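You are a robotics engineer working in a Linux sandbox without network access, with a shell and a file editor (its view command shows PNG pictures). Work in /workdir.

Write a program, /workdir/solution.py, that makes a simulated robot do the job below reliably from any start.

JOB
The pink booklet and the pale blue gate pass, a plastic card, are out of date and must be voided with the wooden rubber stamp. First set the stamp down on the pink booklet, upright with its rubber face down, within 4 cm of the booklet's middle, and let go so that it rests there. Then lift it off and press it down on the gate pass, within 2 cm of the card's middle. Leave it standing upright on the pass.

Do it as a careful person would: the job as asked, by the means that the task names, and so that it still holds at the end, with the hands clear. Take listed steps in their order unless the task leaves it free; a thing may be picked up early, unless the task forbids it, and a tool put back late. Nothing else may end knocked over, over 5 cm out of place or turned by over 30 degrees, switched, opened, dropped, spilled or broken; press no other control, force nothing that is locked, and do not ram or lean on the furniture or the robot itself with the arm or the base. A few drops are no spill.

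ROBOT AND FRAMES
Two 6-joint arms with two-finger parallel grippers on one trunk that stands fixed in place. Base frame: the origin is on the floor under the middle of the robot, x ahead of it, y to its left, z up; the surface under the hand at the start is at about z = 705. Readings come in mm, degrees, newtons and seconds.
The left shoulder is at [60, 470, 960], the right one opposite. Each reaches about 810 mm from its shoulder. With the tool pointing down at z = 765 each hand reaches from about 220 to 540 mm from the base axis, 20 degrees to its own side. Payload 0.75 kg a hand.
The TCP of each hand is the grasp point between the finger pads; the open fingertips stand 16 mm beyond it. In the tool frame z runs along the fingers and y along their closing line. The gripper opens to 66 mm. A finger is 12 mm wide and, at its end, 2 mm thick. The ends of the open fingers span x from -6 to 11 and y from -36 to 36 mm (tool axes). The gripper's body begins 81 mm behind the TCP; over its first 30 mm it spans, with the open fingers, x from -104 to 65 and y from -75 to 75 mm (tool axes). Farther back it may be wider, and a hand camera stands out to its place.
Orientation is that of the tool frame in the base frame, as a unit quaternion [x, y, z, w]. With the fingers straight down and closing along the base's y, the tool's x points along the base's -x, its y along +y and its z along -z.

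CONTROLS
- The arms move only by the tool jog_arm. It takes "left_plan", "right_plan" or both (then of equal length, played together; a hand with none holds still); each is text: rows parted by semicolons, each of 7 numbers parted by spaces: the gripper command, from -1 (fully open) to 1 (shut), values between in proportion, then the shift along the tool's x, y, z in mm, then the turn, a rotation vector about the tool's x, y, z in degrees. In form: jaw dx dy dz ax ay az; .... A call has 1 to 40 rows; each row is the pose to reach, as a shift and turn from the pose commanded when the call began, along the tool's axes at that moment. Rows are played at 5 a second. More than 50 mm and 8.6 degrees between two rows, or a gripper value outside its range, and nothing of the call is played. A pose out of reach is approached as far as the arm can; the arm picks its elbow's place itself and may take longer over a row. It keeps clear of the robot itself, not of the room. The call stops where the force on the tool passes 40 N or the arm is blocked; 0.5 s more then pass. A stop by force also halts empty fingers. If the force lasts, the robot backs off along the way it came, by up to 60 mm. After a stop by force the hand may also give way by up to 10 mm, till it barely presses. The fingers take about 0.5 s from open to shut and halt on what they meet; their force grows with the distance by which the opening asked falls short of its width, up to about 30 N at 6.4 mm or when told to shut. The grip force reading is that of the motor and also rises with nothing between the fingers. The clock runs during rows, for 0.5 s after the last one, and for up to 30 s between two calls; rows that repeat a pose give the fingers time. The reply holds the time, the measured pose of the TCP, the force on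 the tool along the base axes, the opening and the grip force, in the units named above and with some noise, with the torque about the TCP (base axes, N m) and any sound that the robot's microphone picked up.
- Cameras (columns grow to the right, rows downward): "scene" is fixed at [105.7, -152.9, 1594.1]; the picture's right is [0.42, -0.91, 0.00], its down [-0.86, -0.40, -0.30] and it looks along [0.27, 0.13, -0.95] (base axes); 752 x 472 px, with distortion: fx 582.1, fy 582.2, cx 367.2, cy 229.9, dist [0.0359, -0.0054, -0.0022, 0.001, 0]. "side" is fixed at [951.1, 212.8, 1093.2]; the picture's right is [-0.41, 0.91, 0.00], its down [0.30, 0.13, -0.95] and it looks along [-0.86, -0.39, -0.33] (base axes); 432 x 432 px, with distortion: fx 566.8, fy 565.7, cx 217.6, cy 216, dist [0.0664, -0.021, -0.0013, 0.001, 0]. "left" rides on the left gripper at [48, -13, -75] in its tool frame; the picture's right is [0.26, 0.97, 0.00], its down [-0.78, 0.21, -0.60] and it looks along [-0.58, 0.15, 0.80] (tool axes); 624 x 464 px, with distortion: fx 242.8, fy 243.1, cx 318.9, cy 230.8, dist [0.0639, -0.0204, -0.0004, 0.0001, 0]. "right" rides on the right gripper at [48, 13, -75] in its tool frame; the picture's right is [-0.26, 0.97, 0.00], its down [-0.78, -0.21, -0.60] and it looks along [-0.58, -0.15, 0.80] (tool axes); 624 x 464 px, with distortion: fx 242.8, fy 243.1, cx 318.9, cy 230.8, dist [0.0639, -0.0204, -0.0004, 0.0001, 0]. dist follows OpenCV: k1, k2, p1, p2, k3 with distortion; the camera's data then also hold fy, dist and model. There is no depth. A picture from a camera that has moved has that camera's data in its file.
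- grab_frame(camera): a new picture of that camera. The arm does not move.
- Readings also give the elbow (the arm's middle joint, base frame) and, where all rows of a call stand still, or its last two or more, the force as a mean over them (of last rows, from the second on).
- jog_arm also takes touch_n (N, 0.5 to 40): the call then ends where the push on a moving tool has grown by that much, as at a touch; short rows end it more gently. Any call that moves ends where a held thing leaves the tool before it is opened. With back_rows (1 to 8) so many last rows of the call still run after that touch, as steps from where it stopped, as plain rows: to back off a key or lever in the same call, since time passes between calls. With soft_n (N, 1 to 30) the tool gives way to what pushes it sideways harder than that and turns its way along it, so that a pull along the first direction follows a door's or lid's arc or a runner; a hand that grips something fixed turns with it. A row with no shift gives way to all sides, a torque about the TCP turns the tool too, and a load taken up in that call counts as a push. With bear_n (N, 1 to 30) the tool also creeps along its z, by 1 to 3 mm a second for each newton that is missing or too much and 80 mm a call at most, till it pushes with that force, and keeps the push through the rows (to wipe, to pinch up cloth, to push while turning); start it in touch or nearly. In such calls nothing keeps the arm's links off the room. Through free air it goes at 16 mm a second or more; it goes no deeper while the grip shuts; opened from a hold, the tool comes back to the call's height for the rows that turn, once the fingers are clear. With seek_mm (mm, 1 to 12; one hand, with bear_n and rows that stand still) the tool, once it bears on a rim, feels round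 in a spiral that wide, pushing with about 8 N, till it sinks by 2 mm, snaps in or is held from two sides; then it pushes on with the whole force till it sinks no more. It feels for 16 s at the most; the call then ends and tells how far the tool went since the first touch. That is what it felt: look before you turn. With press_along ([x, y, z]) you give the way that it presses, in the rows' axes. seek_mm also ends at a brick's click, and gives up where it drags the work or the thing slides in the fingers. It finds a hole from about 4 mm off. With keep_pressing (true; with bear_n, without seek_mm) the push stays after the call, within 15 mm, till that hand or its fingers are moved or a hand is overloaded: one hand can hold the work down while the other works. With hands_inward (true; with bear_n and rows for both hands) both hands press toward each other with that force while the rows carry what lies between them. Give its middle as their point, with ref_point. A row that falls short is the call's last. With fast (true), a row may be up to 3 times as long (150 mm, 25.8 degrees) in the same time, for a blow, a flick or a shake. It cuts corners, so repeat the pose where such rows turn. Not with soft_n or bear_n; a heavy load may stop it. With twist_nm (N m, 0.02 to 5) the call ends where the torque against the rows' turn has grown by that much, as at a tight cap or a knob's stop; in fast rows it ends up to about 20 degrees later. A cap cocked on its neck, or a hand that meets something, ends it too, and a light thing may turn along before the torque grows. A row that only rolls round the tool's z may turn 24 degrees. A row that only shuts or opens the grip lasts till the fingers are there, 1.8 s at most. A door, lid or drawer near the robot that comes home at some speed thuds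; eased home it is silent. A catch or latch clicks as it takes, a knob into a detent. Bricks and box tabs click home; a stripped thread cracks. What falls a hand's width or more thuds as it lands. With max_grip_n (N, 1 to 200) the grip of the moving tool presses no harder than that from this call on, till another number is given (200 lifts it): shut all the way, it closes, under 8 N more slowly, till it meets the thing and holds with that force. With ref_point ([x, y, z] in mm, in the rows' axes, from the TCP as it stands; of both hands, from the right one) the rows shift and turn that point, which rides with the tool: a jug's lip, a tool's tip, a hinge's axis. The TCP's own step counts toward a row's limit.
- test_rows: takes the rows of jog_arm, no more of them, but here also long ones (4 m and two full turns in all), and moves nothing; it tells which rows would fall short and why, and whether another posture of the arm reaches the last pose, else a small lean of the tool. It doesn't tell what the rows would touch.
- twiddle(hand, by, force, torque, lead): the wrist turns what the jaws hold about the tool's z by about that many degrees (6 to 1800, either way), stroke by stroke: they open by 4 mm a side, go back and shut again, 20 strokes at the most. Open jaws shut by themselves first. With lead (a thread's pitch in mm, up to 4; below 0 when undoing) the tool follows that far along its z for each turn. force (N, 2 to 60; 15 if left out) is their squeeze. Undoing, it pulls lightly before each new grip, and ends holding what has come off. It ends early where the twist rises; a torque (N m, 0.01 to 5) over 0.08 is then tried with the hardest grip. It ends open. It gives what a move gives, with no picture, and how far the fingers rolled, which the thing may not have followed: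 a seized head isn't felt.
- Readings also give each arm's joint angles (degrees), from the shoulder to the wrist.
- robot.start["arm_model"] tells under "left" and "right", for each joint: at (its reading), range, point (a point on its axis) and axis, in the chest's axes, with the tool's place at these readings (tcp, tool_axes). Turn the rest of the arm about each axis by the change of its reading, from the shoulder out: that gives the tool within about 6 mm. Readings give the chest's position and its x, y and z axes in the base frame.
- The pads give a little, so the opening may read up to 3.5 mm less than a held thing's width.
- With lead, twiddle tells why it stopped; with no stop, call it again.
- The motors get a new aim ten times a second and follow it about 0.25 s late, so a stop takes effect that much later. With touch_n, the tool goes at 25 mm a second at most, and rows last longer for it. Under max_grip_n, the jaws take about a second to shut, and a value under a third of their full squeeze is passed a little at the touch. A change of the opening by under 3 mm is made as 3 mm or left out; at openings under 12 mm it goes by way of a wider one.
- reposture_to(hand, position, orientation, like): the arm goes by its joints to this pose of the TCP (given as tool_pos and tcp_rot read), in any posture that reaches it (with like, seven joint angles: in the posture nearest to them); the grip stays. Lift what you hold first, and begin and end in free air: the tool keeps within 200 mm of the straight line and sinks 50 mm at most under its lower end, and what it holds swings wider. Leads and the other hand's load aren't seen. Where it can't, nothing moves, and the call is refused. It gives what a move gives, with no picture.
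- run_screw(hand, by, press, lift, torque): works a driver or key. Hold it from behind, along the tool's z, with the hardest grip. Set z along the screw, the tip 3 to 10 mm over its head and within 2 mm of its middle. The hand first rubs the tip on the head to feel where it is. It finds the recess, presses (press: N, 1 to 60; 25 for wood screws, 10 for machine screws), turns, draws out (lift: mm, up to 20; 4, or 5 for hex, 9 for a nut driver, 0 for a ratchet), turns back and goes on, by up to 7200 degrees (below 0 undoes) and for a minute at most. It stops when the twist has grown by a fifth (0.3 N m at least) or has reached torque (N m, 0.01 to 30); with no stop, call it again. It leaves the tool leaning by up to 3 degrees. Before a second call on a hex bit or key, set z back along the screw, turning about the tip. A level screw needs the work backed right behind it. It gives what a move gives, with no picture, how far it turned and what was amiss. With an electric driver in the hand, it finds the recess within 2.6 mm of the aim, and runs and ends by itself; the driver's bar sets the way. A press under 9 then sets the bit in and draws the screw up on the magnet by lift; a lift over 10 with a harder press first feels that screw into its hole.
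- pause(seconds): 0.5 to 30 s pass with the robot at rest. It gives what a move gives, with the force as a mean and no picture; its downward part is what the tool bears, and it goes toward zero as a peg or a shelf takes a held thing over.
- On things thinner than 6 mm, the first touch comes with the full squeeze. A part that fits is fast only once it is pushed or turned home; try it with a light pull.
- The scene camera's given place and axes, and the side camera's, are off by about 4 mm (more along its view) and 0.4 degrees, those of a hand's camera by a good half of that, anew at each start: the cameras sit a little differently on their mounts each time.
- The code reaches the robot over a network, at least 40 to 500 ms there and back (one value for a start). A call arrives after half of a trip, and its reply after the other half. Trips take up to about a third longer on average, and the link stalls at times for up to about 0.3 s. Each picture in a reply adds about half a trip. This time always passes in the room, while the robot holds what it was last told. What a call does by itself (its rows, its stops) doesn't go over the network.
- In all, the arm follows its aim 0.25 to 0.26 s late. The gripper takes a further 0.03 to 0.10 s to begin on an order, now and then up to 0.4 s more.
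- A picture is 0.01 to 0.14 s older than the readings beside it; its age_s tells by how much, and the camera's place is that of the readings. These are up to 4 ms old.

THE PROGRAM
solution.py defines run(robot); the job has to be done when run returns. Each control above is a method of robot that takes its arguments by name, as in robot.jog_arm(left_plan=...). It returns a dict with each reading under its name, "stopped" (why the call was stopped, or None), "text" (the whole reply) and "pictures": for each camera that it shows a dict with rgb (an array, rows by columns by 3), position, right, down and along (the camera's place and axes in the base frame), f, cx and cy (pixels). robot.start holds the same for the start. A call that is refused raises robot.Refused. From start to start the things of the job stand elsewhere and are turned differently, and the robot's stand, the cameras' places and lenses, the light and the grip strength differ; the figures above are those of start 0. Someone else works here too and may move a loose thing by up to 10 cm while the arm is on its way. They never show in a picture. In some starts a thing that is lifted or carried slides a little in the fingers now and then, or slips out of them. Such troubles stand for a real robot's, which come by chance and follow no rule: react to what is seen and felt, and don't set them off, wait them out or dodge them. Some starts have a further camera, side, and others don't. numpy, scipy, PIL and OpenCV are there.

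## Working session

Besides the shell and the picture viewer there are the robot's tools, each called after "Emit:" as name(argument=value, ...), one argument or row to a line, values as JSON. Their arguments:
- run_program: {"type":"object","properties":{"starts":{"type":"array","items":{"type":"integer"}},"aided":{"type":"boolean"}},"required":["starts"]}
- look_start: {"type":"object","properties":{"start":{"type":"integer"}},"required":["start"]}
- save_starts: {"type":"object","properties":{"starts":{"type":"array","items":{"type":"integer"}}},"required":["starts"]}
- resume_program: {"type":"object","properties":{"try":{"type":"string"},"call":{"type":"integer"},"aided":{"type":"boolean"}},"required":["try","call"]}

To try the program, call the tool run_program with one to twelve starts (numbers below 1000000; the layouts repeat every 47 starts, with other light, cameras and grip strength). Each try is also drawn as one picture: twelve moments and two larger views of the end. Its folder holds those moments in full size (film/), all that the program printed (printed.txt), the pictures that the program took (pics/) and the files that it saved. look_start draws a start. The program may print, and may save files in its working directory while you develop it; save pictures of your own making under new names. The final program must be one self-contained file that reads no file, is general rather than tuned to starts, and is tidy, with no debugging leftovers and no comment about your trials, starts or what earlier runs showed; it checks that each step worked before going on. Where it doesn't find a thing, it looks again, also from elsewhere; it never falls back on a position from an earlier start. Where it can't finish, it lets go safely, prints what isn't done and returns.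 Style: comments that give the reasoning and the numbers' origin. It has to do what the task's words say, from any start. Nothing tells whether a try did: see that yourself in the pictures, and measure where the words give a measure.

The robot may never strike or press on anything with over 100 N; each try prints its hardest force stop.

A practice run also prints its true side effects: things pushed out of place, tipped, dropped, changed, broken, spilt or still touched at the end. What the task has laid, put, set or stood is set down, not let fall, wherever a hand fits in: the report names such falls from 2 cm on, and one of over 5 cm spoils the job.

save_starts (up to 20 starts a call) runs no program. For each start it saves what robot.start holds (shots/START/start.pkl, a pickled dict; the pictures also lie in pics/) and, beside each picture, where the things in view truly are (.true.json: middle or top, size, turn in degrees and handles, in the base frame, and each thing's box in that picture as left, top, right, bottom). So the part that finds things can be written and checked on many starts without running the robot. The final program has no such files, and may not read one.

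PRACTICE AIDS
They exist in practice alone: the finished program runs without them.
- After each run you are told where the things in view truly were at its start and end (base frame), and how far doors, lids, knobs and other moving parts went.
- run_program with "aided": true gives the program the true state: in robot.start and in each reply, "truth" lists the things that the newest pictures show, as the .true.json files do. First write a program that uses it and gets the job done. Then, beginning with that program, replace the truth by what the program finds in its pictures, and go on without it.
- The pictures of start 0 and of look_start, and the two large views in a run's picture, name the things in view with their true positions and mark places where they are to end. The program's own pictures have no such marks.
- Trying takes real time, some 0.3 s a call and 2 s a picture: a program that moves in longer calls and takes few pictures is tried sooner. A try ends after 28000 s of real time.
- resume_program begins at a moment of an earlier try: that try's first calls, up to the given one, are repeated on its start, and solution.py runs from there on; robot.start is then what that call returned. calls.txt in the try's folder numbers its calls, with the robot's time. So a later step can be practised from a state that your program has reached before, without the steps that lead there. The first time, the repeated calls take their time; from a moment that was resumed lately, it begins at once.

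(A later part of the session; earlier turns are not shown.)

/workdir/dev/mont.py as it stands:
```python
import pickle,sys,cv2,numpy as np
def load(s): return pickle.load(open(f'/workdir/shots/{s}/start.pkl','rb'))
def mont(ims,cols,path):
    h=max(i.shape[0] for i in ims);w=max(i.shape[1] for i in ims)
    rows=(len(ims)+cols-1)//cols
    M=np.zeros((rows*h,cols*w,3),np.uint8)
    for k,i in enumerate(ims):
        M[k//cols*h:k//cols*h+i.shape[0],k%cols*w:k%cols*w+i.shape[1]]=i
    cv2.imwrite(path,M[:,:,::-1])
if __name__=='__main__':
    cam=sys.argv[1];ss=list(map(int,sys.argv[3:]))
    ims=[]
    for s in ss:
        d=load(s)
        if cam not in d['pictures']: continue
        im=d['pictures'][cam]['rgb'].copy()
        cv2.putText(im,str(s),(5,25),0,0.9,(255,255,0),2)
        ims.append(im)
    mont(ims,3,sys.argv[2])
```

View /workdir/dev/m1.png

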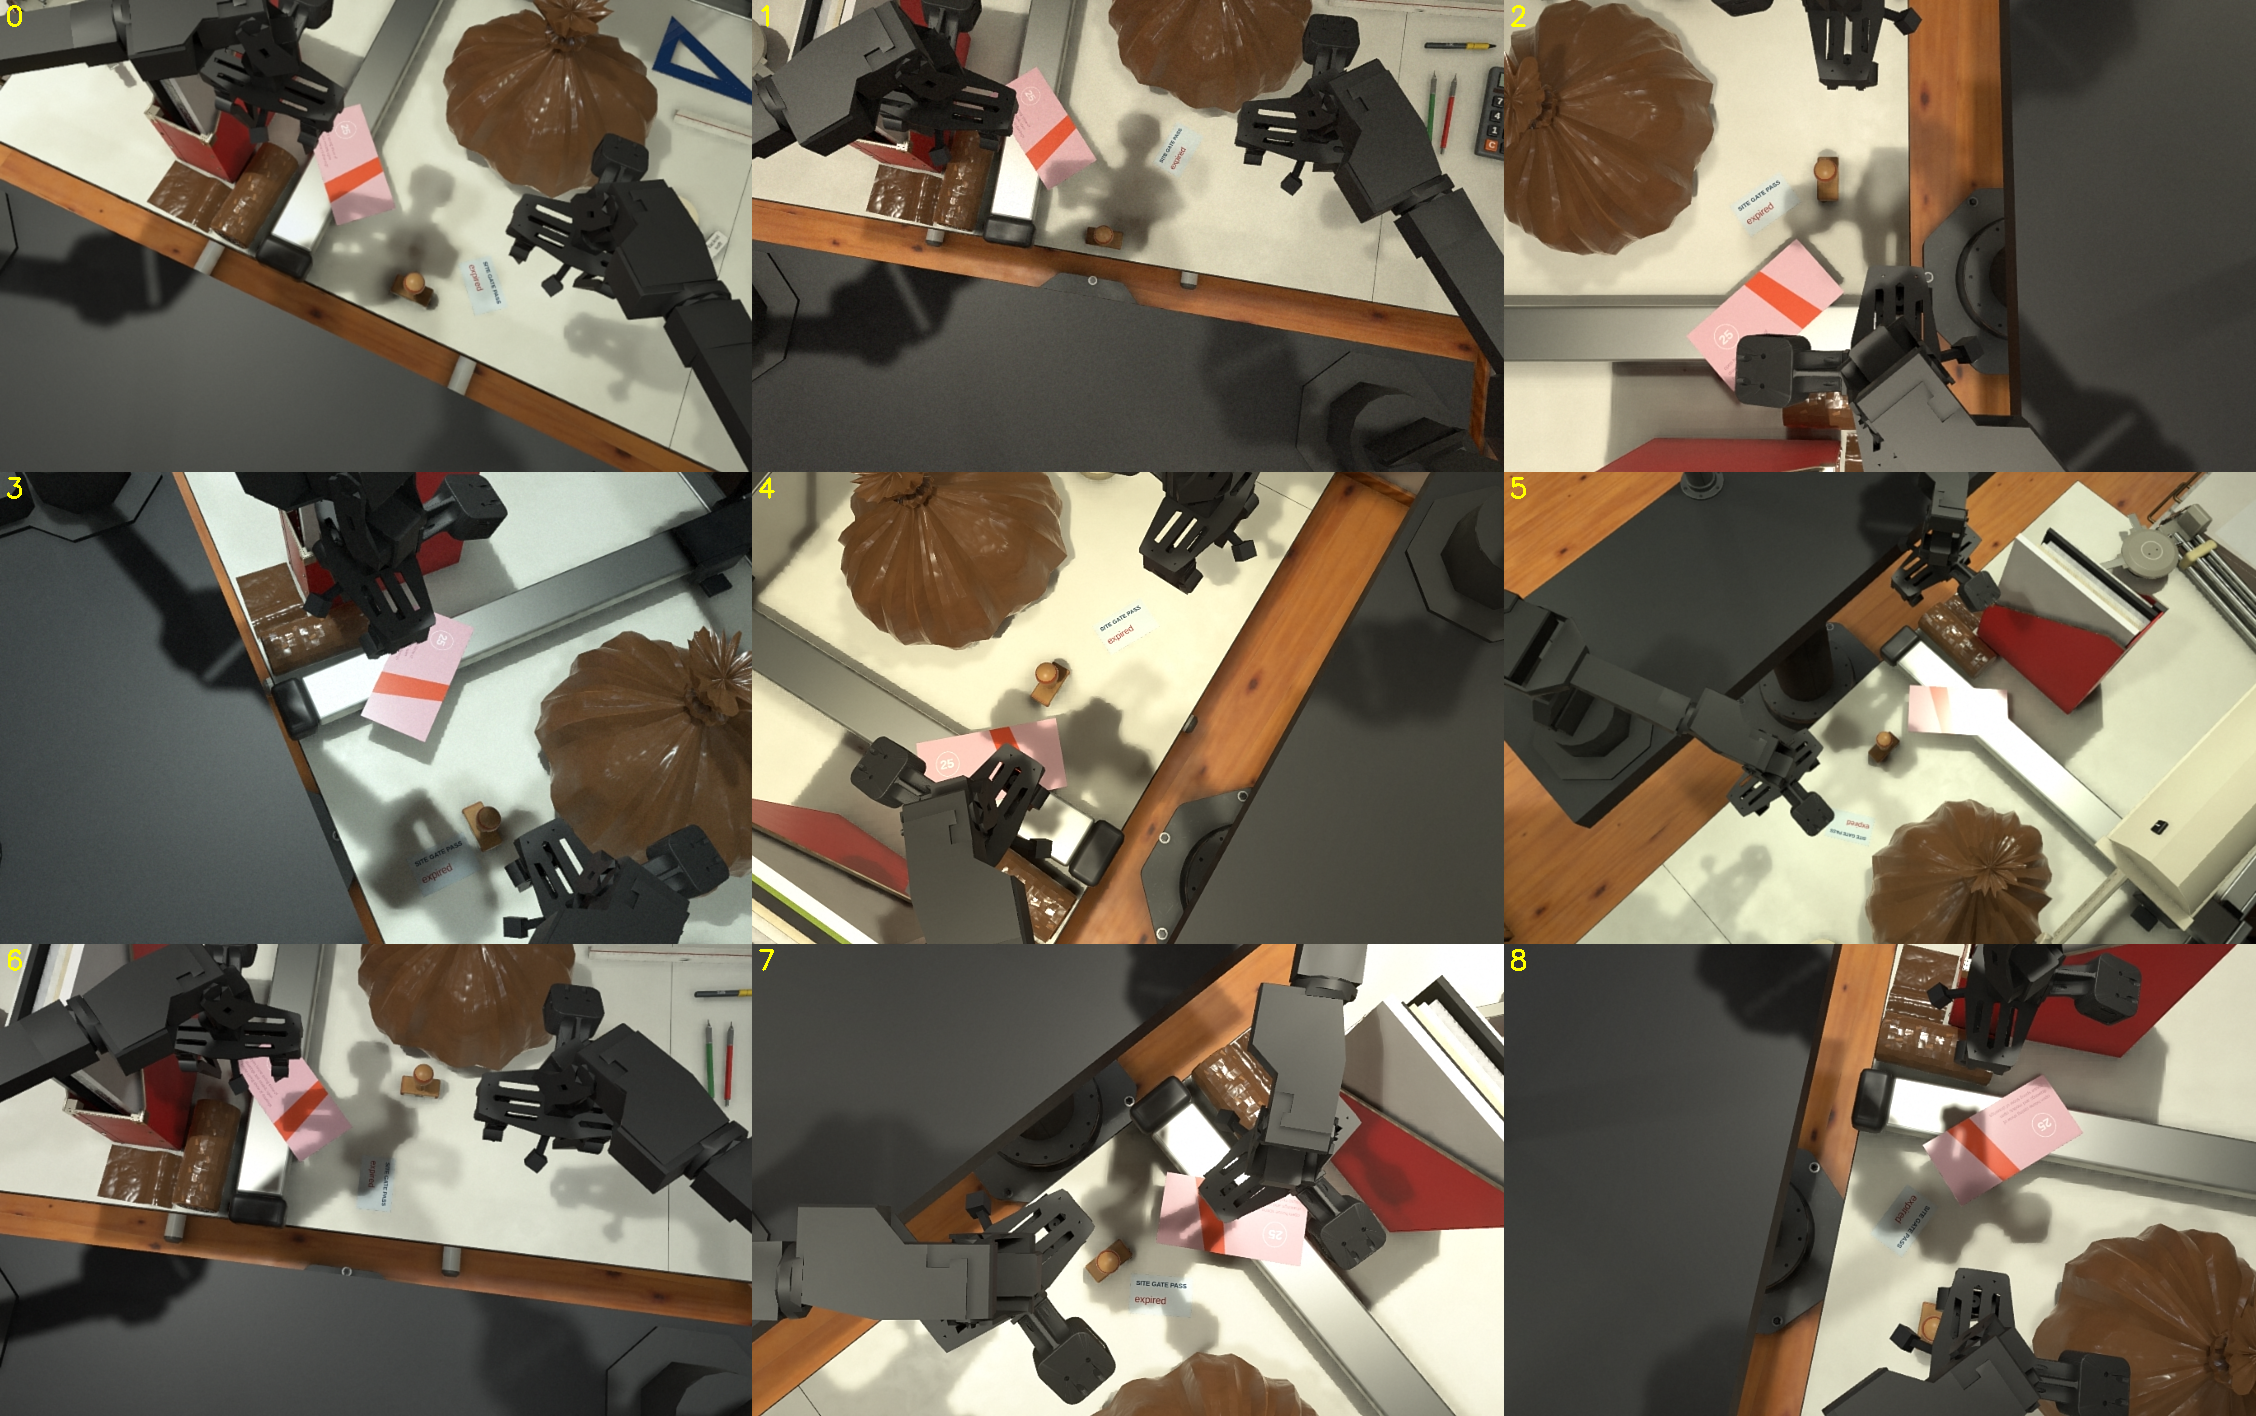

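View /workdir/dev/m2.png

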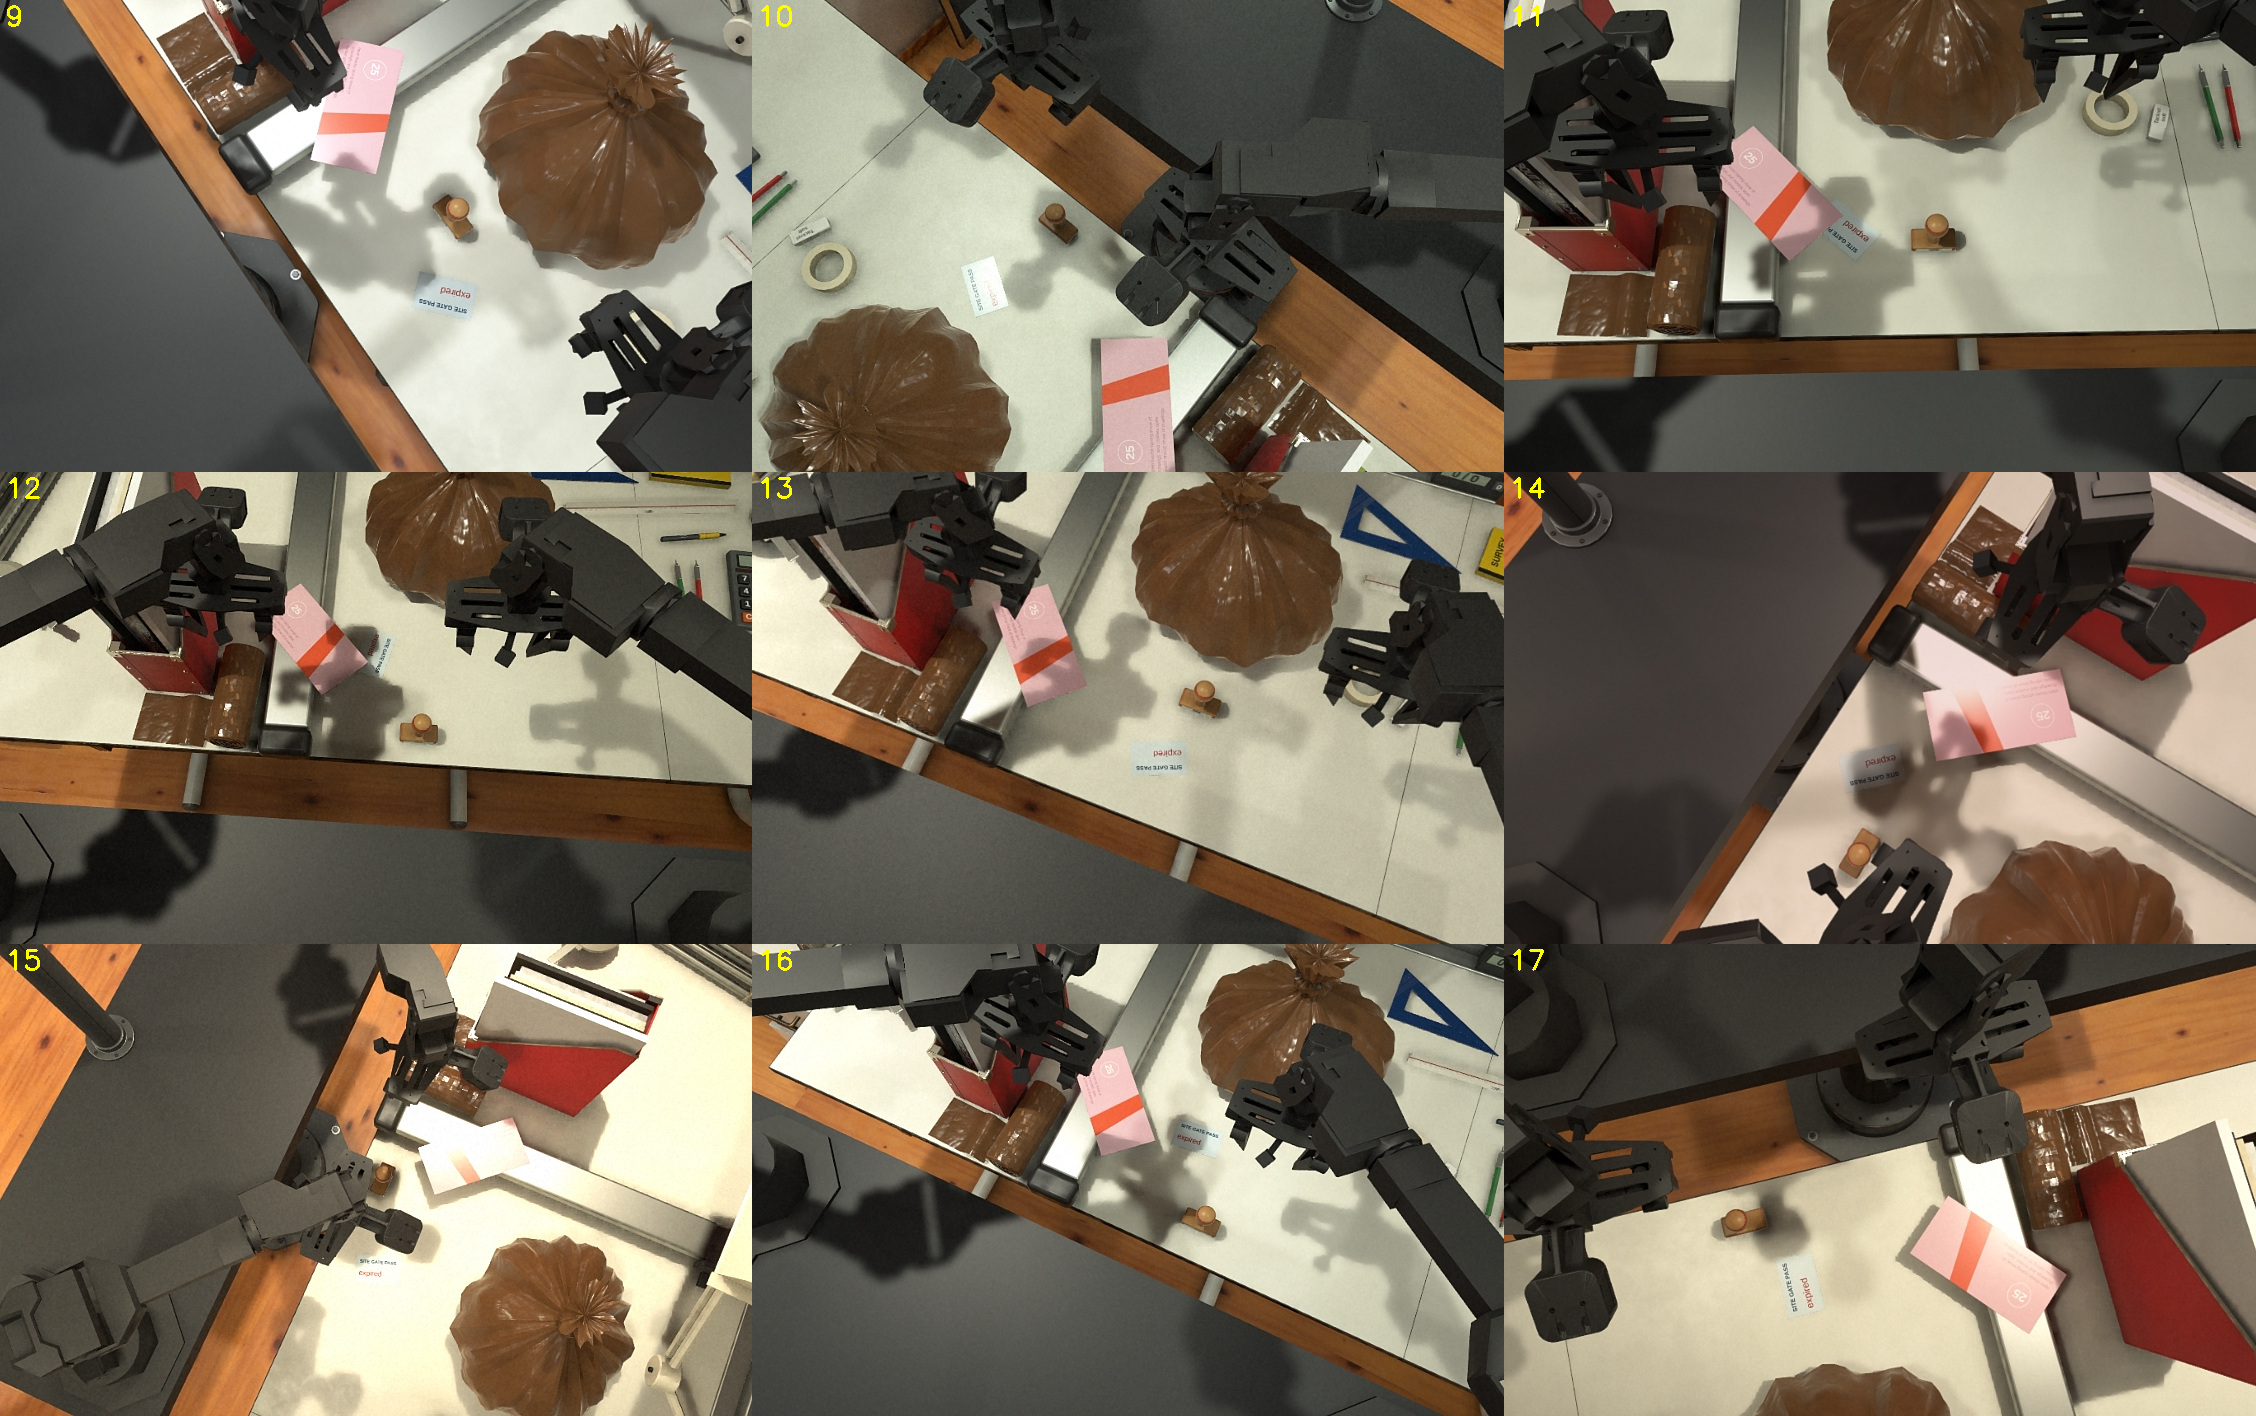

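Emit:
save_starts(
  starts=[40,41,42,43,44,45,46,47,48,49,50,51,52,53,54,55,56,57,58,59],
)

```text
shots/40: start.pkl, pics/000_scene.true.json, pics/000_right.true.json, pics/000_left.true.json, pics/000_side.true.json
shots/41: start.pkl, pics/000_scene.true.json, pics/000_right.true.json, pics/000_left.true.json, pics/000_side.true.json
shots/42: start.pkl, pics/000_scene.true.json, pics/000_right.true.json, pics/000_left.true.json, pics/000_side.true.json
shots/43: start.pkl, pics/000_scene.true.json, pics/000_right.true.json, pics/000_left.true.json, pics/000_side.true.json
shots/44: start.pkl, pics/000_scene.true.json, pics/000_right.true.json, pics/000_left.true.json, pics/000_side.true.json
shots/45: start.pkl, pics/000_scene.true.json, pics/000_right.true.json, pics/000_left.true.json, pics/000_side.true.json
shots/46: start.pkl, pics/000_scene.true.json, pics/000_right.true.json, pics/000_left.true.json, pics/000_side.true.json
start 47: the simulator could not run this start; take another
start 48: the simulator could not run this start; take another
shots/49: start.pkl, pics/000_scene.true.json, pics/000_right.true.json, pics/000_left.true.json, pics/000_side.true.json
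shots/50: start.pkl, pics/000_scene.true.json, pics/000_right.true.json, pics/000_left.true.json, pics/000_side.true.json
shots/51: start.pkl, pics/000_scene.true.json, pics/000_right.true.json, pics/000_left.true.json, pics/000_side.true.json
shots/52: start.pkl, pics/000_scene.true.json, pics/000_right.true.json, pics/000_left.true.json, pics/000_side.true.json
start 53: the simulator could not run this start; take another
shots/54: start.pkl, pics/000_scene.true.json, pics/000_right.true.json, pics/000_left.true.json, pics/000_side.true.json
shots/55: start.pkl, pics/000_scene.true.json, pics/000_right.true.json, pics/000_left.true.json, pics/000_side.true.json
shots/56: start.pkl, pics/000_scene.true.json, pics/000_right.true.json, pics/000_left.true.json, pics/000_side.true.json
shots/57: start.pkl, pics/000_scene.true.json, pics/000_right.true.json, pics/000_left.true.json, pics/000_side.true.json
shots/58: start.pkl, pics/000_scene.true.json, pics/000_right.true.json, pics/000_left.true.json, pics/000_side.true.json
shots/59: start.pkl, pics/000_scene.true.json, pics/000_right.true.json, pics/000_left.true.json, pics/000_side.true.json
```

```bash
cd /workdir; cat > dev/truth.py <<'E'
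import json,pickle,numpy as np,os
def starts(): return sorted(int(s) for s in os.listdir('/workdir/shots') if os.path.exists(f'/workdir/shots/{s}/start.pkl'))
def load(s): return pickle.load(open(f'/workdir/shots/{s}/start.pkl','rb'))
def truth(s):
    T={}
    for c in ['scene','left','right','side']:
        p=f'/workdir/shots/{s}/pics/000_{c}.true.json'
        if os.path.exists(p):
            for t in json.load(open(p))['things']:
                T.setdefault(t['name'],dict(t,cams=''))['cams']+=c[:2]+' '
    return T
E
cd dev; python3 - <<'E'
from truth import *
for s in starts():
    T=truth(s);d=load(s)
    g=lambda n:np.array(T[n]['centre'][:2]) if n in T else np.array([np.nan]*2)
    b=g('pink booklet')
    print(s,'bk',b,T['pink booklet']['yaw'],'st',g('rubber stamp')-b,T['rubber stamp']['yaw'],'cd',g('expired gate pass')-b,T['expired gate pass']['yaw'],'beam',g('drafting machine beam')-b,'bag',g('filled bin bag')-b,'mag',g('magazine file')-b, 'side' in d['pictures'])
E
python3 mont.py right m1.png 0 1 2 3 4 5 6 7 8 9 10 11
```

```text
0 bk [438.  34.] -138.0 st [-138. -172.] -90.0 cd [ -81. -269.] -140.0 beam [200.  25.] bag [ 227. -249.] mag [ 30. 219.] True
1 bk [438.  84.] -138.0 st [-161. -131.] -90.0 cd [  15. -232.] -21.0 beam [200.  24.] bag [ 227. -249.] mag [ 30. 219.] True
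2 bk [488.  84.] -138.0 st [ -77. -188.] -90.0 cd [  12. -154.] -145.0 beam [nan nan] bag [ 227. -249.] mag [ 30. 219.] True
3 bk [388.  34.] -138.0 st [ -12. -226.] -90.0 cd [ -79. -249.] 1.0 beam [200.  24.] bag [ 227. -249.] mag [ 30. 219.] True
4 bk [488.  84.] -138.0 st [   3. -143.] -90.0 cd [ -42. -279.] -117.0 beam [200.  24.] bag [ 227. -249.] mag [ 30. 219.] True
5 bk [488.  34.] -138.0 st [ -57. -145.] -90.0 cd [   6. -300.] -148.0 beam [nan nan] bag [ 227. -249.] mag [ 30. 219.] True
6 bk [438.  84.] -138.0 st [  53. -196.] -90.0 cd [-110. -144.] -179.0 beam [200.  24.] bag [ 227. -249.] mag [ 30. 219.] True
7 bk [438.  84.] -138.0 st [ -59. -163.] -90.0 cd [  23. -137.] 47.0 beam [200.  25.] bag [ 227. -249.] mag [ 30. 219.] True
8 bk [438. 134.] -138.0 st [ -48. -257.] -90.0 cd [-106. -124.] -116.0 beam [200.  25.] bag [ 227. -249.] mag [ 30. 219.] True
9 bk [438.  34.] -138.0 st [  23. -206.] -90.0 cd [ -53. -292.] 132.0 beam [200.  25.] bag [ 227. -249.] mag [ 30. 219.] True
10 bk [488. 134.] -138.0 st [-138. -275.] -90.0 cd [   9. -298.] -120.0 beam [200.  24.] bag [nan nan] mag [ 30. 219.] True
11 bk [438.  84.] -138.0 st [ -60. -223.] -90.0 cd [ -38. -100.] 48.0 beam [nan nan] bag [ 227. -249.] mag [ 30. 219.] True
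12 bk [488.  84.] -138.0 st [-143. -189.] -90.0 cd [   2. -108.] 164.0 beam [200.  24.] bag [ 227. -249.] mag [ 30. 219.] True
13 bk [438.  84.] -138.0 st [  14. -266.] -90.0 cd [ -91. -236.] 113.0 beam [200.  24.] bag [ 227. -249.] mag [ 30. 219.] True
14 bk [388.  84.] -138.0 st [ -62. -254.] -90.0 cd [-109. -147.] -136.0 beam [200.  24.] bag [ 227. -249.] mag [ 30. 219.] True
15 bk [488.  84.] -138.0 st [-142. -103.] -90.0 cd [ -81. -267.] 20.0 beam [nan nan] bag [nan nan] mag [ 30. 219.] True
16 bk [438.  84.] -138.0 st [-126. -225.] -90.0 cd [  17. -161.] -84.0 beam [200.  24.] bag [ 227. -249.] mag [ 30. 219.] True
17 bk [488.  34.] -138.0 st [-137. -316.] -90.0 cd [ -33. -259.] -179.0 beam [nan nan] bag [nan nan] mag [ 30. 219.] True
18 bk [438.  34.] -138.0 st [  -4. -229.] -90.0 cd [   0. -111.] 137.0 beam [200.  24.] bag [ 227. -249.] mag [ 30. 219.] True
19 bk [438.  34.] -138.0 st [-103. -239.] -90.0 cd [   2. -128.] 47.0 beam [nan nan] bag [ 227. -249.] mag [ 30. 219.] True
20 bk [488.  84.] -138.0 st [-107. -283.] -90.0 cd [ -81. -156.] 118.0 beam [200.  24.] bag [ 227. -249.] mag [ 30. 219.] True
21 bk [438.  84.] -138.0 st [ -79. -189.] -90.0 cd [-98. -94.] -5.0 beam [nan nan] bag [ 227. -249.] mag [ 30. 219.] True
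22 bk [438.  84.] -138.0 st [-113. -147.] -90.0 cd [ -31. -302.] -98.0 beam [200.  25.] bag [ 227. -249.] mag [ 30. 219.] True
23 bk [438.  84.] -138.0 st [-127. -301.] -90.0 cd [ -51. -267.] 61.0 beam [200.  24.] bag [nan nan] mag [ 30. 219.] True
24 bk [488.  84.] -138.0 st [-131. -120.] -90.0 cd [ -49. -298.] 153.0 beam [nan nan] bag [ 227. -249.] mag [ 30. 219.] True
25 bk [388. 134.] -138.0 st [  50. -205.] -90.0 cd [ -33. -142.] 94.0 beam [200.  24.] bag [ 227. -249.] mag [ 30. 219.] True
26 bk [438.  84.] -138.0 st [-176. -144.] -90.0 cd [ -26. -160.] -42.0 beam [200.  24.] bag [ 227. -249.] mag [ 30. 219.] True
28 bk [438.  84.] -138.0 st [ -79. -275.] -90.0 cd [  29. -244.] 70.0 beam [nan nan] bag [ 227. -249.] mag [ 30. 219.] True
29 bk [488. 134.] -138.0 st [-112. -254.] -90.0 cd [ -58. -126.] 47.0 beam [nan nan] bag [ 227. -249.] mag [ 30. 219.] True
30 bk [438.  84.] -138.0 st [-129. -164.] -90.0 cd [  24. -276.] 27.0 beam [200.  24.] bag [ 227. -249.] mag [ 30. 219.] True
31 bk [438.  84.] -138.0 st [-158.  -98.] -90.0 cd [  22. -153.] -132.0 beam [200.  24.] bag [ 227. -249.] mag [ 30. 219.] True
32 bk [388.  84.] -138.0 st [ -81. -227.] -90.0 cd [  -4. -287.] 48.0 beam [200.  25.] bag [ 227. -249.] mag [ 30. 219.] True
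33 bk [388.  34.] -138.0 st [ -29. -175.] -90.0 cd [ -77. -271.] -42.0 beam [200.  25.] bag [ 227. -249.] mag [ 30. 219.] True
34 bk [438.  34.] -138.0 st [ -93. -215.] -90.0 cd [  -8. -202.] 159.0 beam [200.  24.] bag [ 227. -249.] mag [ 30. 219.] True
35 bk [488. 134.] -138.0 st [-162. -133.] -90.0 cd [  17. -185.] 120.0 beam [nan nan] bag [ 227. -249.] mag [ 30. 219.] True
36 bk [388.  34.] -138.0 st [ -32. -264.] -90.0 cd [  16. -182.] 42.0 beam [200.  25.] bag [ 227. -249.] mag [ 30. 219.] True
37 bk [488.  84.] -138.0 st [-102. -168.] -90.0 cd [  -9. -148.] -6.0 beam [200.  24.] bag [ 227. -249.] mag [ 30. 219.] True
38 bk [388.  84.] -138.0 st [-109. -265.] -90.0 cd [  11. -215.] 21.0 beam [200.  25.] bag [ 227. -249.] mag [ 30. 219.] True
39 bk [438. 134.] -138.0 st [ -51. -183.] -90.0 cd [ -68. -291.] 80.0 beam [200.  25.] bag [ 227. -249.] mag [ 30. 219.] True
40 bk [438. 134.] -138.0 st [-177.  -95.] -90.0 cd [  -9. -308.] -155.0 beam [200.  24.] bag [ 227. -249.] mag [ 30. 219.] True
41 bk [438.  84.] -138.0 st [-154. -169.] -90.0 cd [ -92. -288.] -11.0 beam [200.  24.] bag [ 227. -249.] mag [ 30. 219.] True
42 bk [488.  34.] -138.0 st [-110. -217.] -90.0 cd [-100. -117.] 101.0 beam [nan nan] bag [ 227. -249.] mag [ 30. 219.] True
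43 bk [388.  34.] -138.0 st [  53. -158.] -90.0 cd [ -61. -271.] -97.0 beam [200.  24.] bag [ 227. -249.] mag [ 30. 219.] True
44 bk [438.  84.] -138.0 st [-126. -230.] -90.0 cd [   5. -215.] 53.0 beam [200.  24.] bag [ 227. -249.] mag [ 30. 219.] True
45 bk [438.  84.] -138.0 st [-117. -156.] -90.0 cd [   2. -244.] 83.0 beam [200.  24.] bag [ 227. -249.] mag [ 30. 219.] True
46 bk [388. 134.] -138.0 st [ -93. -142.] -90.0 cd [  19. -322.] -61.0 beam [200.  24.] bag [ 227. -249.] mag [ 30. 219.] True
49 bk [488.  84.] -138.0 st [ -77. -188.] -90.0 cd [  12. -154.] -144.0 beam [nan nan] bag [ 227. -249.] mag [ 30. 219.] True
50 bk [388.  34.] -138.0 st [ -12. -226.] -90.0 cd [ -79. -249.] 1.0 beam [200.  24.] bag [nan nan] mag [ 30. 219.] True
51 bk [488.  84.] -138.0 st [   3. -143.] -90.0 cd [ -42. -279.] -117.0 beam [200.  24.] bag [ 227. -249.] mag [ 30. 219.] True
52 bk [488.  34.] -138.0 st [ -57. -145.] -90.0 cd [   6. -300.] -148.0 beam [200.  24.] bag [ 227. -249.] mag [ 30. 219.] True
54 bk [438.  84.] -138.0 st [ -59. -163.] -90.0 cd [  23. -137.] 47.0 beam [200.  24.] bag [ 227. -249.] mag [ 30. 219.] True
55 bk [438. 134.] -138.0 st [ -48. -257.] -90.0 cd [-106. -124.] -116.0 beam [200.  25.] bag [ 227. -249.] mag [ 30. 219.] True
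56 bk [438.  34.] -138.0 st [  23. -206.] -90.0 cd [ -53. -292.] 132.0 beam [200.  24.] bag [ 227. -249.] mag [ 30. 219.] True
57 bk [488. 134.] -138.0 st [-138. -275.] -90.0 cd [   9. -298.] -120.0 beam [nan nan] bag [ 227. -249.] mag [ 30. 219.] True
58 bk [438.  84.] -138.0 st [ -60. -223.] -90.0 cd [ -38. -100.] 48.0 beam [200.  24.] bag [ 227. -249.] mag [ 30. 219.] True
59 bk [488.  84.] -138.0 st [-143. -189.] -90.0 cd [   2. -108.] 164.0 beam [200.  24.] bag [ 227. -249.] mag [ 30. 219.] True
```

View /workdir/dev/m1.png

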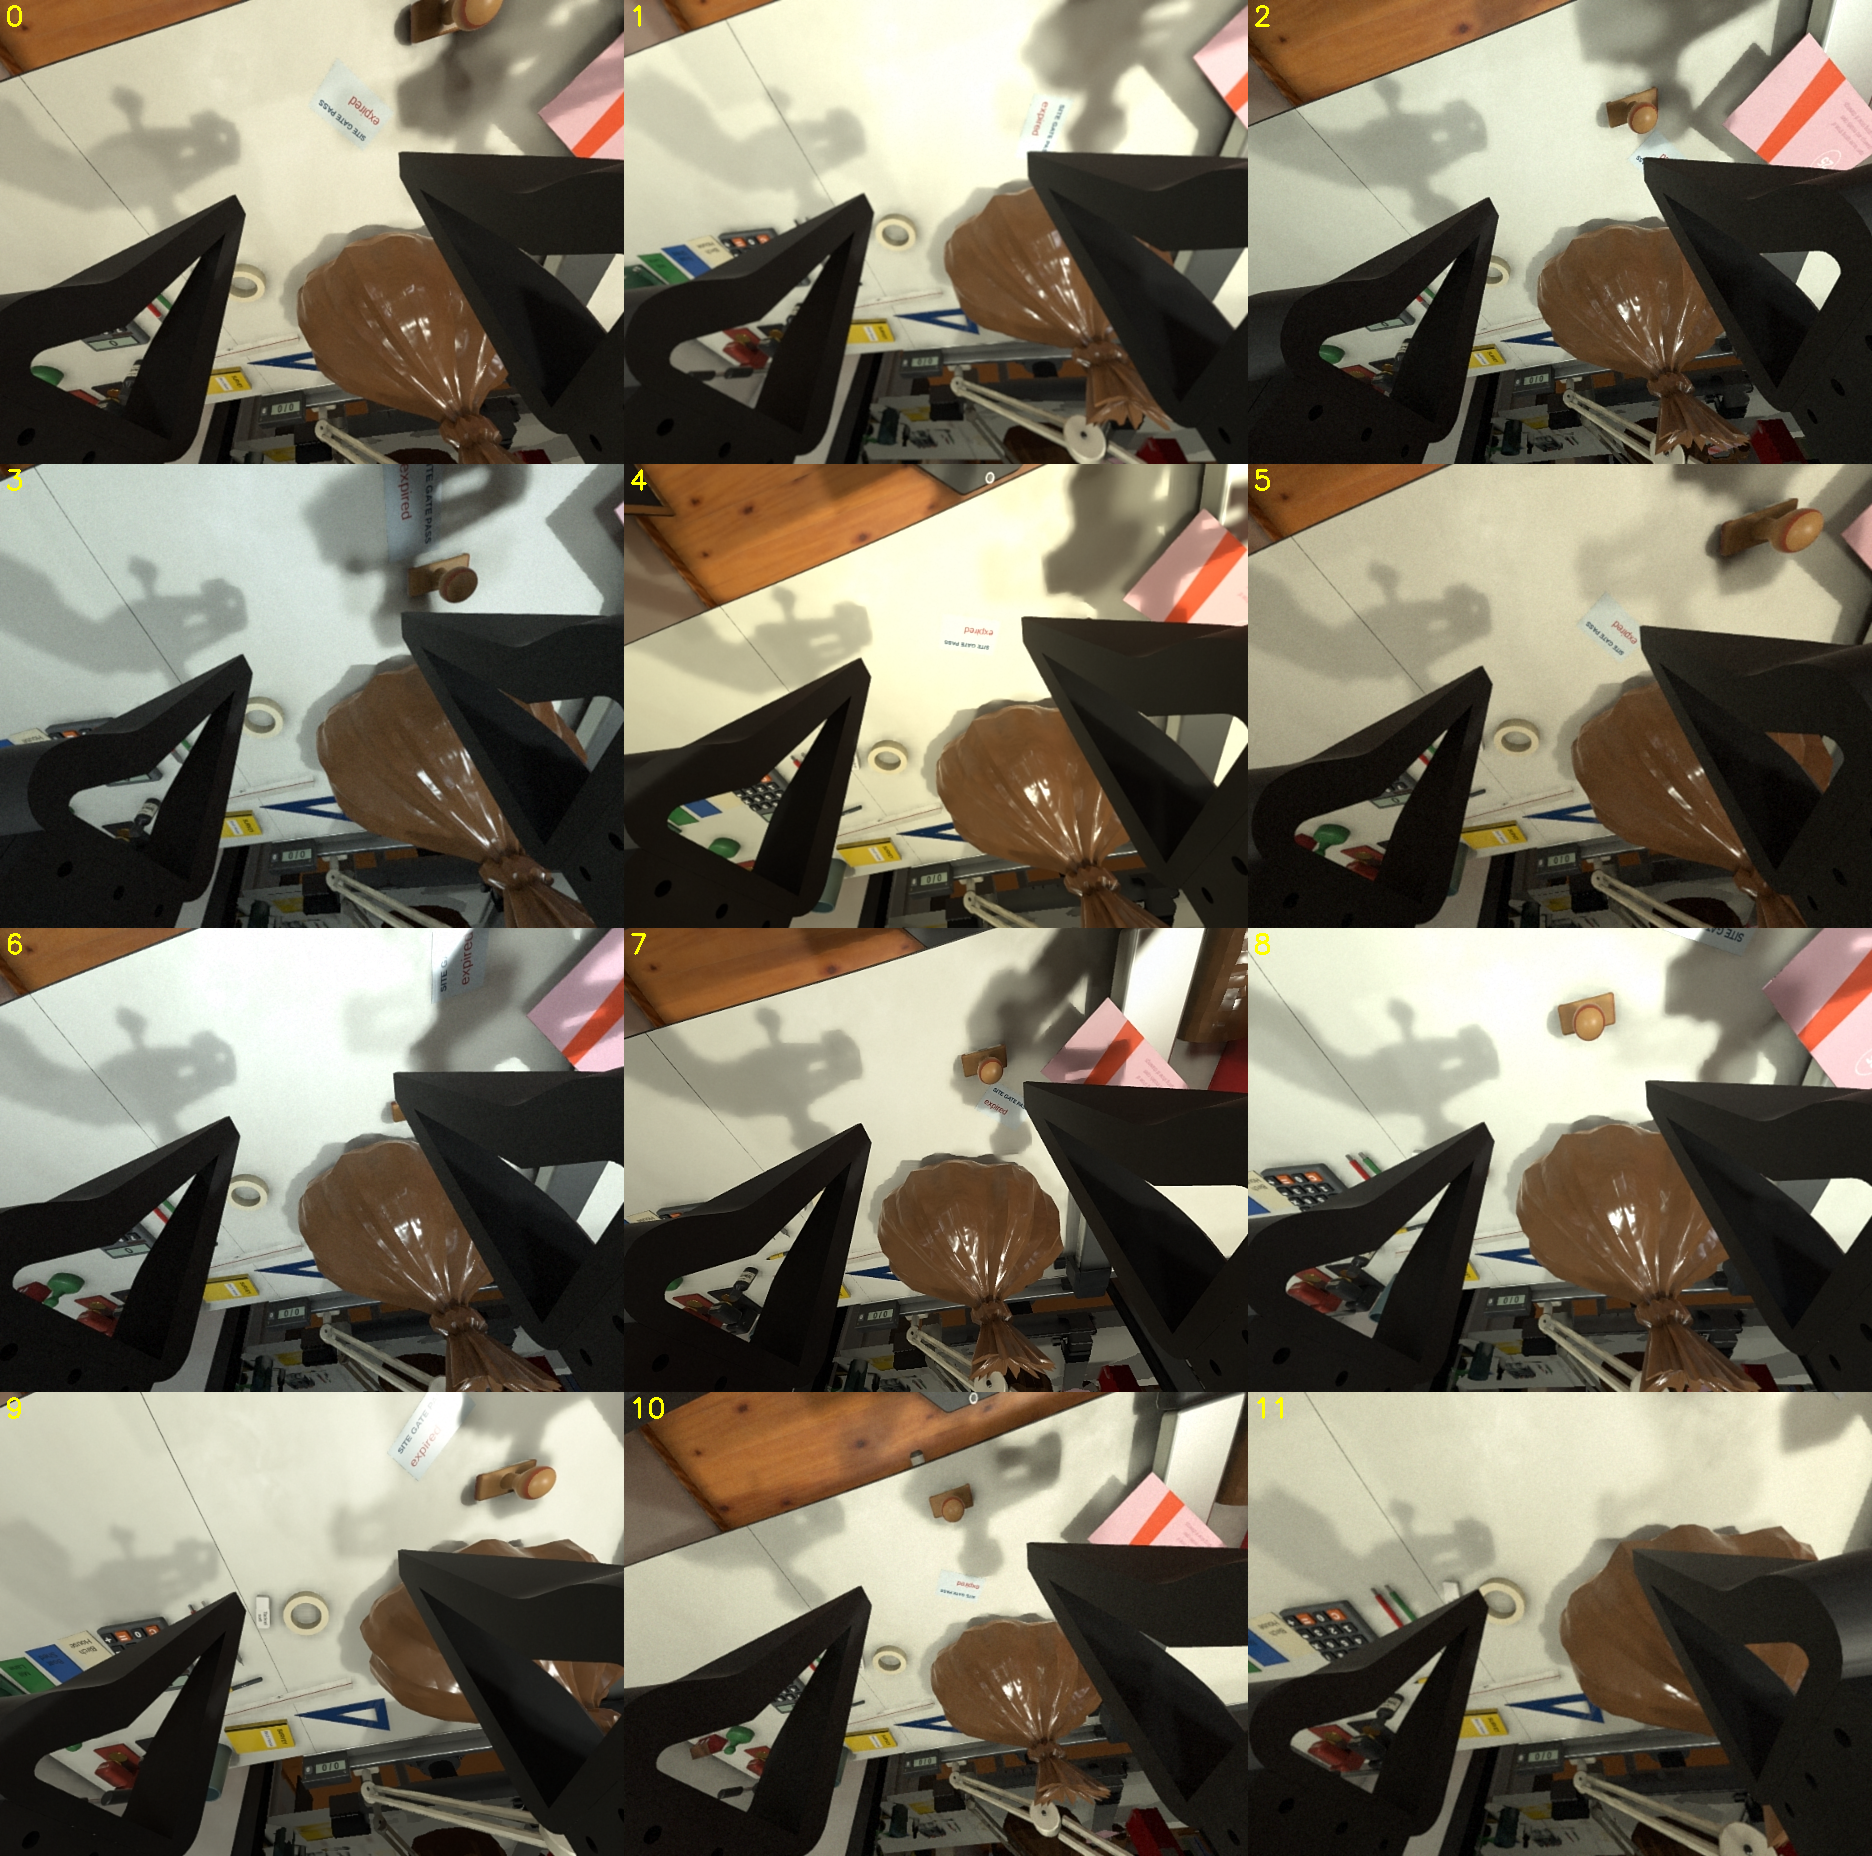

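```bash
cd /workdir; cat > solution.py <<'E'
import numpy as np, pickle, cv2
from scipy.spatial.transform import Rotation as Rot, Slerp
SH={'left':np.array([60.,470,960]),'right':np.array([60.,-470,960])}
UP=np.array([0,0,1.])
def attitude(az,tilt):
    a,t=np.radians([az,tilt]); h=np.array([np.cos(a),np.sin(a),0])
    z=h*np.sin(t)-UP*np.cos(t); y=np.cross(UP,h)
    return np.column_stack([np.cross(y,z),y,z])
def azim(hand,p):
    d=p-SH[hand]; return np.degrees(np.arctan2(d[1],d[0]))
LOG=[]
class Arm:
    def __init__(s,robot,hand):
        s.r=robot;s.h=hand;s.jaw=-1;s.read(robot.start);s.cp,s.cR=s.p.copy(),s.R.copy()
    def read(s,o):
        s.o=o;s.p=np.array(o[s.h+'_tool_pos']);s.R=Rot.from_quat(o[s.h+'_tcp_rot']).as_matrix()
    def rows(s,way,step=30,turn=6):
        p0,R0=s.cp,s.cR;out=[]
        for p,R in way:
            rv=Rot.from_matrix(R0.T@R).as_rotvec()
            n=max(1,int(np.ceil(max(np.linalg.norm(p-p0)/step,np.degrees(np.linalg.norm(rv))/turn))))
            for k in range(1,n+1):
                q=p0+(p-p0)*k/n;Q=R0@Rot.from_rotvec(rv*k/n).as_matrix()
                out.append([s.jaw,*(s.cR.T@(q-s.cp)),*Rot.from_matrix(s.cR.T@Q).as_rotvec(degrees=True)])
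            p0,R0=p,R
        return '; '.join(' '.join(f'{v:.2f}' for v in r) for r in out)
    def go(s,way,step=30,turn=6,tag='',**kw):
        o=s.r.jog_arm(**{s.h+'_plan':s.rows(way,step,turn)},**kw)
        s.cp,s.cR=way[-1];s.read(o)
        print(tag,s.h,'t',o['clock'],'cmd',s.cp.round(1),'err',(s.p-s.cp).round(1),'rot',Rot.from_matrix(s.R@s.cR.T).as_rotvec(degrees=True).round(1),'F',o[s.h+'_ft_force'],'gap',o[s.h+'_finger_gap'],o[s.h+'_grasp_force'],o['stopped'],list(o.get('pictures',{})),o[s.h+'_joint angles'])
        return o
def snap(robot,cam,tag):
    o=robot.grab_frame(camera=cam);LOG.append((tag,cam,o));return o
def run(robot):
    T={t['name']:t for t in robot.start['truth']}
    L,R=Arm(robot,'left'),Arm(robot,'right')
    def pol(h,az,r,z): 
        a=np.radians(az);return np.array([SH[h][0]+r*np.cos(a),SH[h][1]+r*np.sin(a),z])
    az=azim('left',L.p);r=np.linalg.norm((L.p-SH['left'])[:2])
    o=L.go([(pol('left',az,r,1140),attitude(az,30)),(pol('left',az,380,1150),attitude(az,20)),(pol('left',-5,300,1150),attitude(-5,10))])
    print(o['text'])
    R.go([(pol('right',10,300,980),attitude(40,5))])
    o=snap(robot,'scene','survey');print(o['text'][:1500]);snap(robot,'right','survey')
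    st=np.array(T['rubber stamp']['handles'][0]);az=azim('right',st);A=attitude(az,50)
    h=np.array([np.cos(np.radians(az)),np.sin(np.radians(az)),0])
    R.go([(st-80*h+UP*130,attitude(az,25))]);snap(robot,'right','a')
    R.go([(st-70*A[:,2],A)],step=15);snap(robot,'right','b')
    for d in (40,40,20,0,0):
        tgt=st-d*A[:,2]
        prev=getattr(R,'tgt',st-70*A[:,2]);R.tgt=tgt
        R.go([(R.cp+tgt-R.p,A)],step=8,tag=f'd{d}');snap(robot,'right',f'd{d}')
    snap(robot,'scene','at');snap(robot,'side','at')
    pickle.dump(LOG,open('log.pkl','wb'))
E
```

```text
(no output)
```

Emit:
run_program(
  starts=[10],
  aided=true,
)

```text
start 10: the program ran to its end; ended at 19 s after 20 calls; force stops 0; side effects: none; picture: runs/004_start10/film.png
truly, at the start (base frame, mm): rubber stamp middle [350.0, -141.0, 744.0], turned -90.0 degrees; pink booklet middle [488.0, 134.0, 756.0], turned -138.0 degrees; expired gate pass middle [497.0, -164.0, 706.0], turned -120.0 degrees; sketch book middle [518.0, 312.0, 883.0], turned -91.0 degrees; bin bag roll middle [382.0, 248.0, 738.0], turned -93.0 degrees; garden catalogue middle [525.0, 326.0, 868.0], turned -91.0 degrees; rural architecture book middle [524.0, 340.0, 860.0], turned -91.0 degrees; stair catalogue middle [526.0, 388.0, 860.0], turned -91.0 degrees; magazine file middle [518.0, 353.0, 862.0], turned -91.0 degrees; bin bag roll tail middle [345.0, 352.0, 710.0], its own corners [[306.0, 417.0, 705.0], [299.0, 297.0, 710.0], [384.0, 292.0, 708.0], [390.0, 412.0, 705.0]], 96% lying open; drafting machine beam middle [688.0, 158.0, 740.0], slid to 0.0 (shut -420.0, open 20.0)
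truly, at the end (base frame, mm): rubber stamp middle [350.0, -141.0, 744.0], turned -90.0 degrees; pink booklet middle [488.0, 134.0, 756.0], turned -138.0 degrees; expired gate pass middle [497.0, -164.0, 706.0], turned -120.0 degrees; sketch book middle [518.0, 312.0, 883.0], turned -91.0 degrees; stair catalogue middle [526.0, 388.0, 860.0], turned -91.0 degrees; garden catalogue middle [525.0, 326.0, 868.0], turned -91.0 degrees; rural architecture book middle [524.0, 340.0, 860.0], turned -91.0 degrees; drafting tape middle [630.0, -365.0, 714.0], turned -90.0 degrees; filled bin bag middle [715.0, -115.0, 781.0]; bin bag roll middle [382.0, 248.0, 738.0], turned -93.0 degrees; magazine file middle [518.0, 353.0, 862.0], turned -91.0 degrees; eraser middle [610.0, -435.0, 711.0], turned -20.0 degrees
truly, parts that move: drafting machine beam slides from -420 (shut) to 20 (open) mm: 0 at the start, 0 to 0 on the way, 0 at the end; calculator clear key slides from 0 (shut) to 3 (open) mm: -0 at the start, -0 to -0 on the way, -0 at the end; calculator zero key slides from 0 (shut) to 3 (open) mm: -0 at the start, -0 to -0 on the way, -0 at the end; calculator one key slides from 0 (shut) to 3 (open) mm: -0 at the start, -0 to -0 on the way, -0 at the end; calculator equals key slides from 0 (shut) to 3 (open) mm: -0 at the start, -0 to -0 on the way, -0 at the end
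 left t 5.4 cmd [ 358.9  443.9 1150. ] err [-3.8 -0.4  0.9] rot [-1.2 -0.2 -0.1] F [-10.2, 0.5, -11.0] gap 66.0 0.1 None [] [4.3, -16.4, 0.0, 90.3, 1.3, 95.9, -0.5]
clock: 5.4
left_tool_pos: [355.1, 443.5, 1150.9]
left_tcp_rot: [0.043, 0.995, -0.014, 0.089]
left_ft_force: [-10.2, 0.5, -11.0]
left_torque: [-0.13, -0.32, 0.01]
left_finger_gap: 66.0
left_grasp_force: 0.1
left_joint angles: [4.3, -16.4, 0.0, 90.3, 1.3, 95.9, -0.5]
left_elbow: [33.0, 472.1, 1265.1]
right_tool_pos: [321.2, -149.8, 1043.5]
right_tcp_rot: [-0.001, 1.0, -0.005, -0.003]
right_ft_force: [-1.2, -2.7, -1.7]
right_torque: [0.3, -0.13, 0.01]
right_finger_gap: 66.0
right_grasp_force: 0.0
right_joint angles: [50.9, 10.9, 0.0, 79.1, -0.1, 90.6, 50.8]
right_elbow: [133.0, -381.0, 1243.0]
left joints allow a turn about the tool's z of: [170.0, -170.0]
chest position: [0.0, 0.1, 960.2]
chest axes: [[1.0, 0.0, 0.0], [0.0, 1.0, 0.0], [0.0, 0.0, 1.0]]
 right t 8.0 cmd [ 355.4 -417.9  980. ] err [ 1.1  2.5 -5. ] rot [ 0.3  1.  -0.2] F [14.8, 2.6, 3.1] gap 66.0 0.0 None [] [8.4, -10.5, 0.0, 118.3, 3.2, 68.9, -32.6]
taken
 right t 10.5 cmd [ 297.1 -201.   896. ] err [3.2 0.5 7.6] rot [ 0.6 -0.7 -0.3] F [1.9, 0.0, 7.5] gap 66.0 0.1 None [] [48.4, -4.8, 0.0, 131.8, -0.3, 27.2, 0.3]
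 right t 12.5 cmd [ 314.5 -181.2  811. ] err [4.3 4.2 7.2] rot [ 0.5 -0.3 -0.1] F [4.0, 1.5, 7.2] gap 66.0 0.0 None [] [48.6, 16.7, 0.0, 145.2, 0.0, -32.3, 0.1]
d40 right t 14.0 cmd [ 325.5 -168.2  784.5] err [ 0.  -0.2  3.8] rot [-0.   0.2 -0.1] F [-4.4, -6.1, 11.4] gap 66.0 0.0 None [] [48.7, 24.4, 0.0, 141.9, 0.2, -36.0, 0.0]
d40 right t 14.9 cmd [ 329.7 -163.8  787.9] err [-0.7 -0.2  1.8] rot [-0.   0.2 -0.1] F [-6.1, -7.0, 2.6] gap 66.0 0.1 None [] [48.7, 24.5, 0.0, 140.8, 0.2, -35.1, 0.1]
d20 right t 16.3 cmd [ 340.6 -152.3  777.1] err [-0.7  0.5  3.6] rot [ 0.2 -0.1  0.1] F [-5.3, -6.3, 9.3] gap 66.0 0.0 None [] [48.6, 27.6, 0.0, 137.2, -0.1, -35.0, 0.0]
d0 right t 17.6 cmd [ 350.7 -141.5  762.4] err [-0.4  1.1  4.1] rot [ 0.3 -0.1  0.1] F [-5.2, -6.1, 10.3] gap 66.0 0.0 None [] [48.6, 31.6, 0.0, 133.4, 0.0, -35.2, 0.0]
d0 right t 18.6 cmd [ 350.4 -142.1  761.9] err [0.4 2.4 4.8] rot [ 0.4 -0.3  0.1] F [-2.0, -2.4, 7.6] gap 66.0 0.1 None [] [48.6, 31.8, 0.0, 133.3, 0.0, -35.5, 0.0]
```

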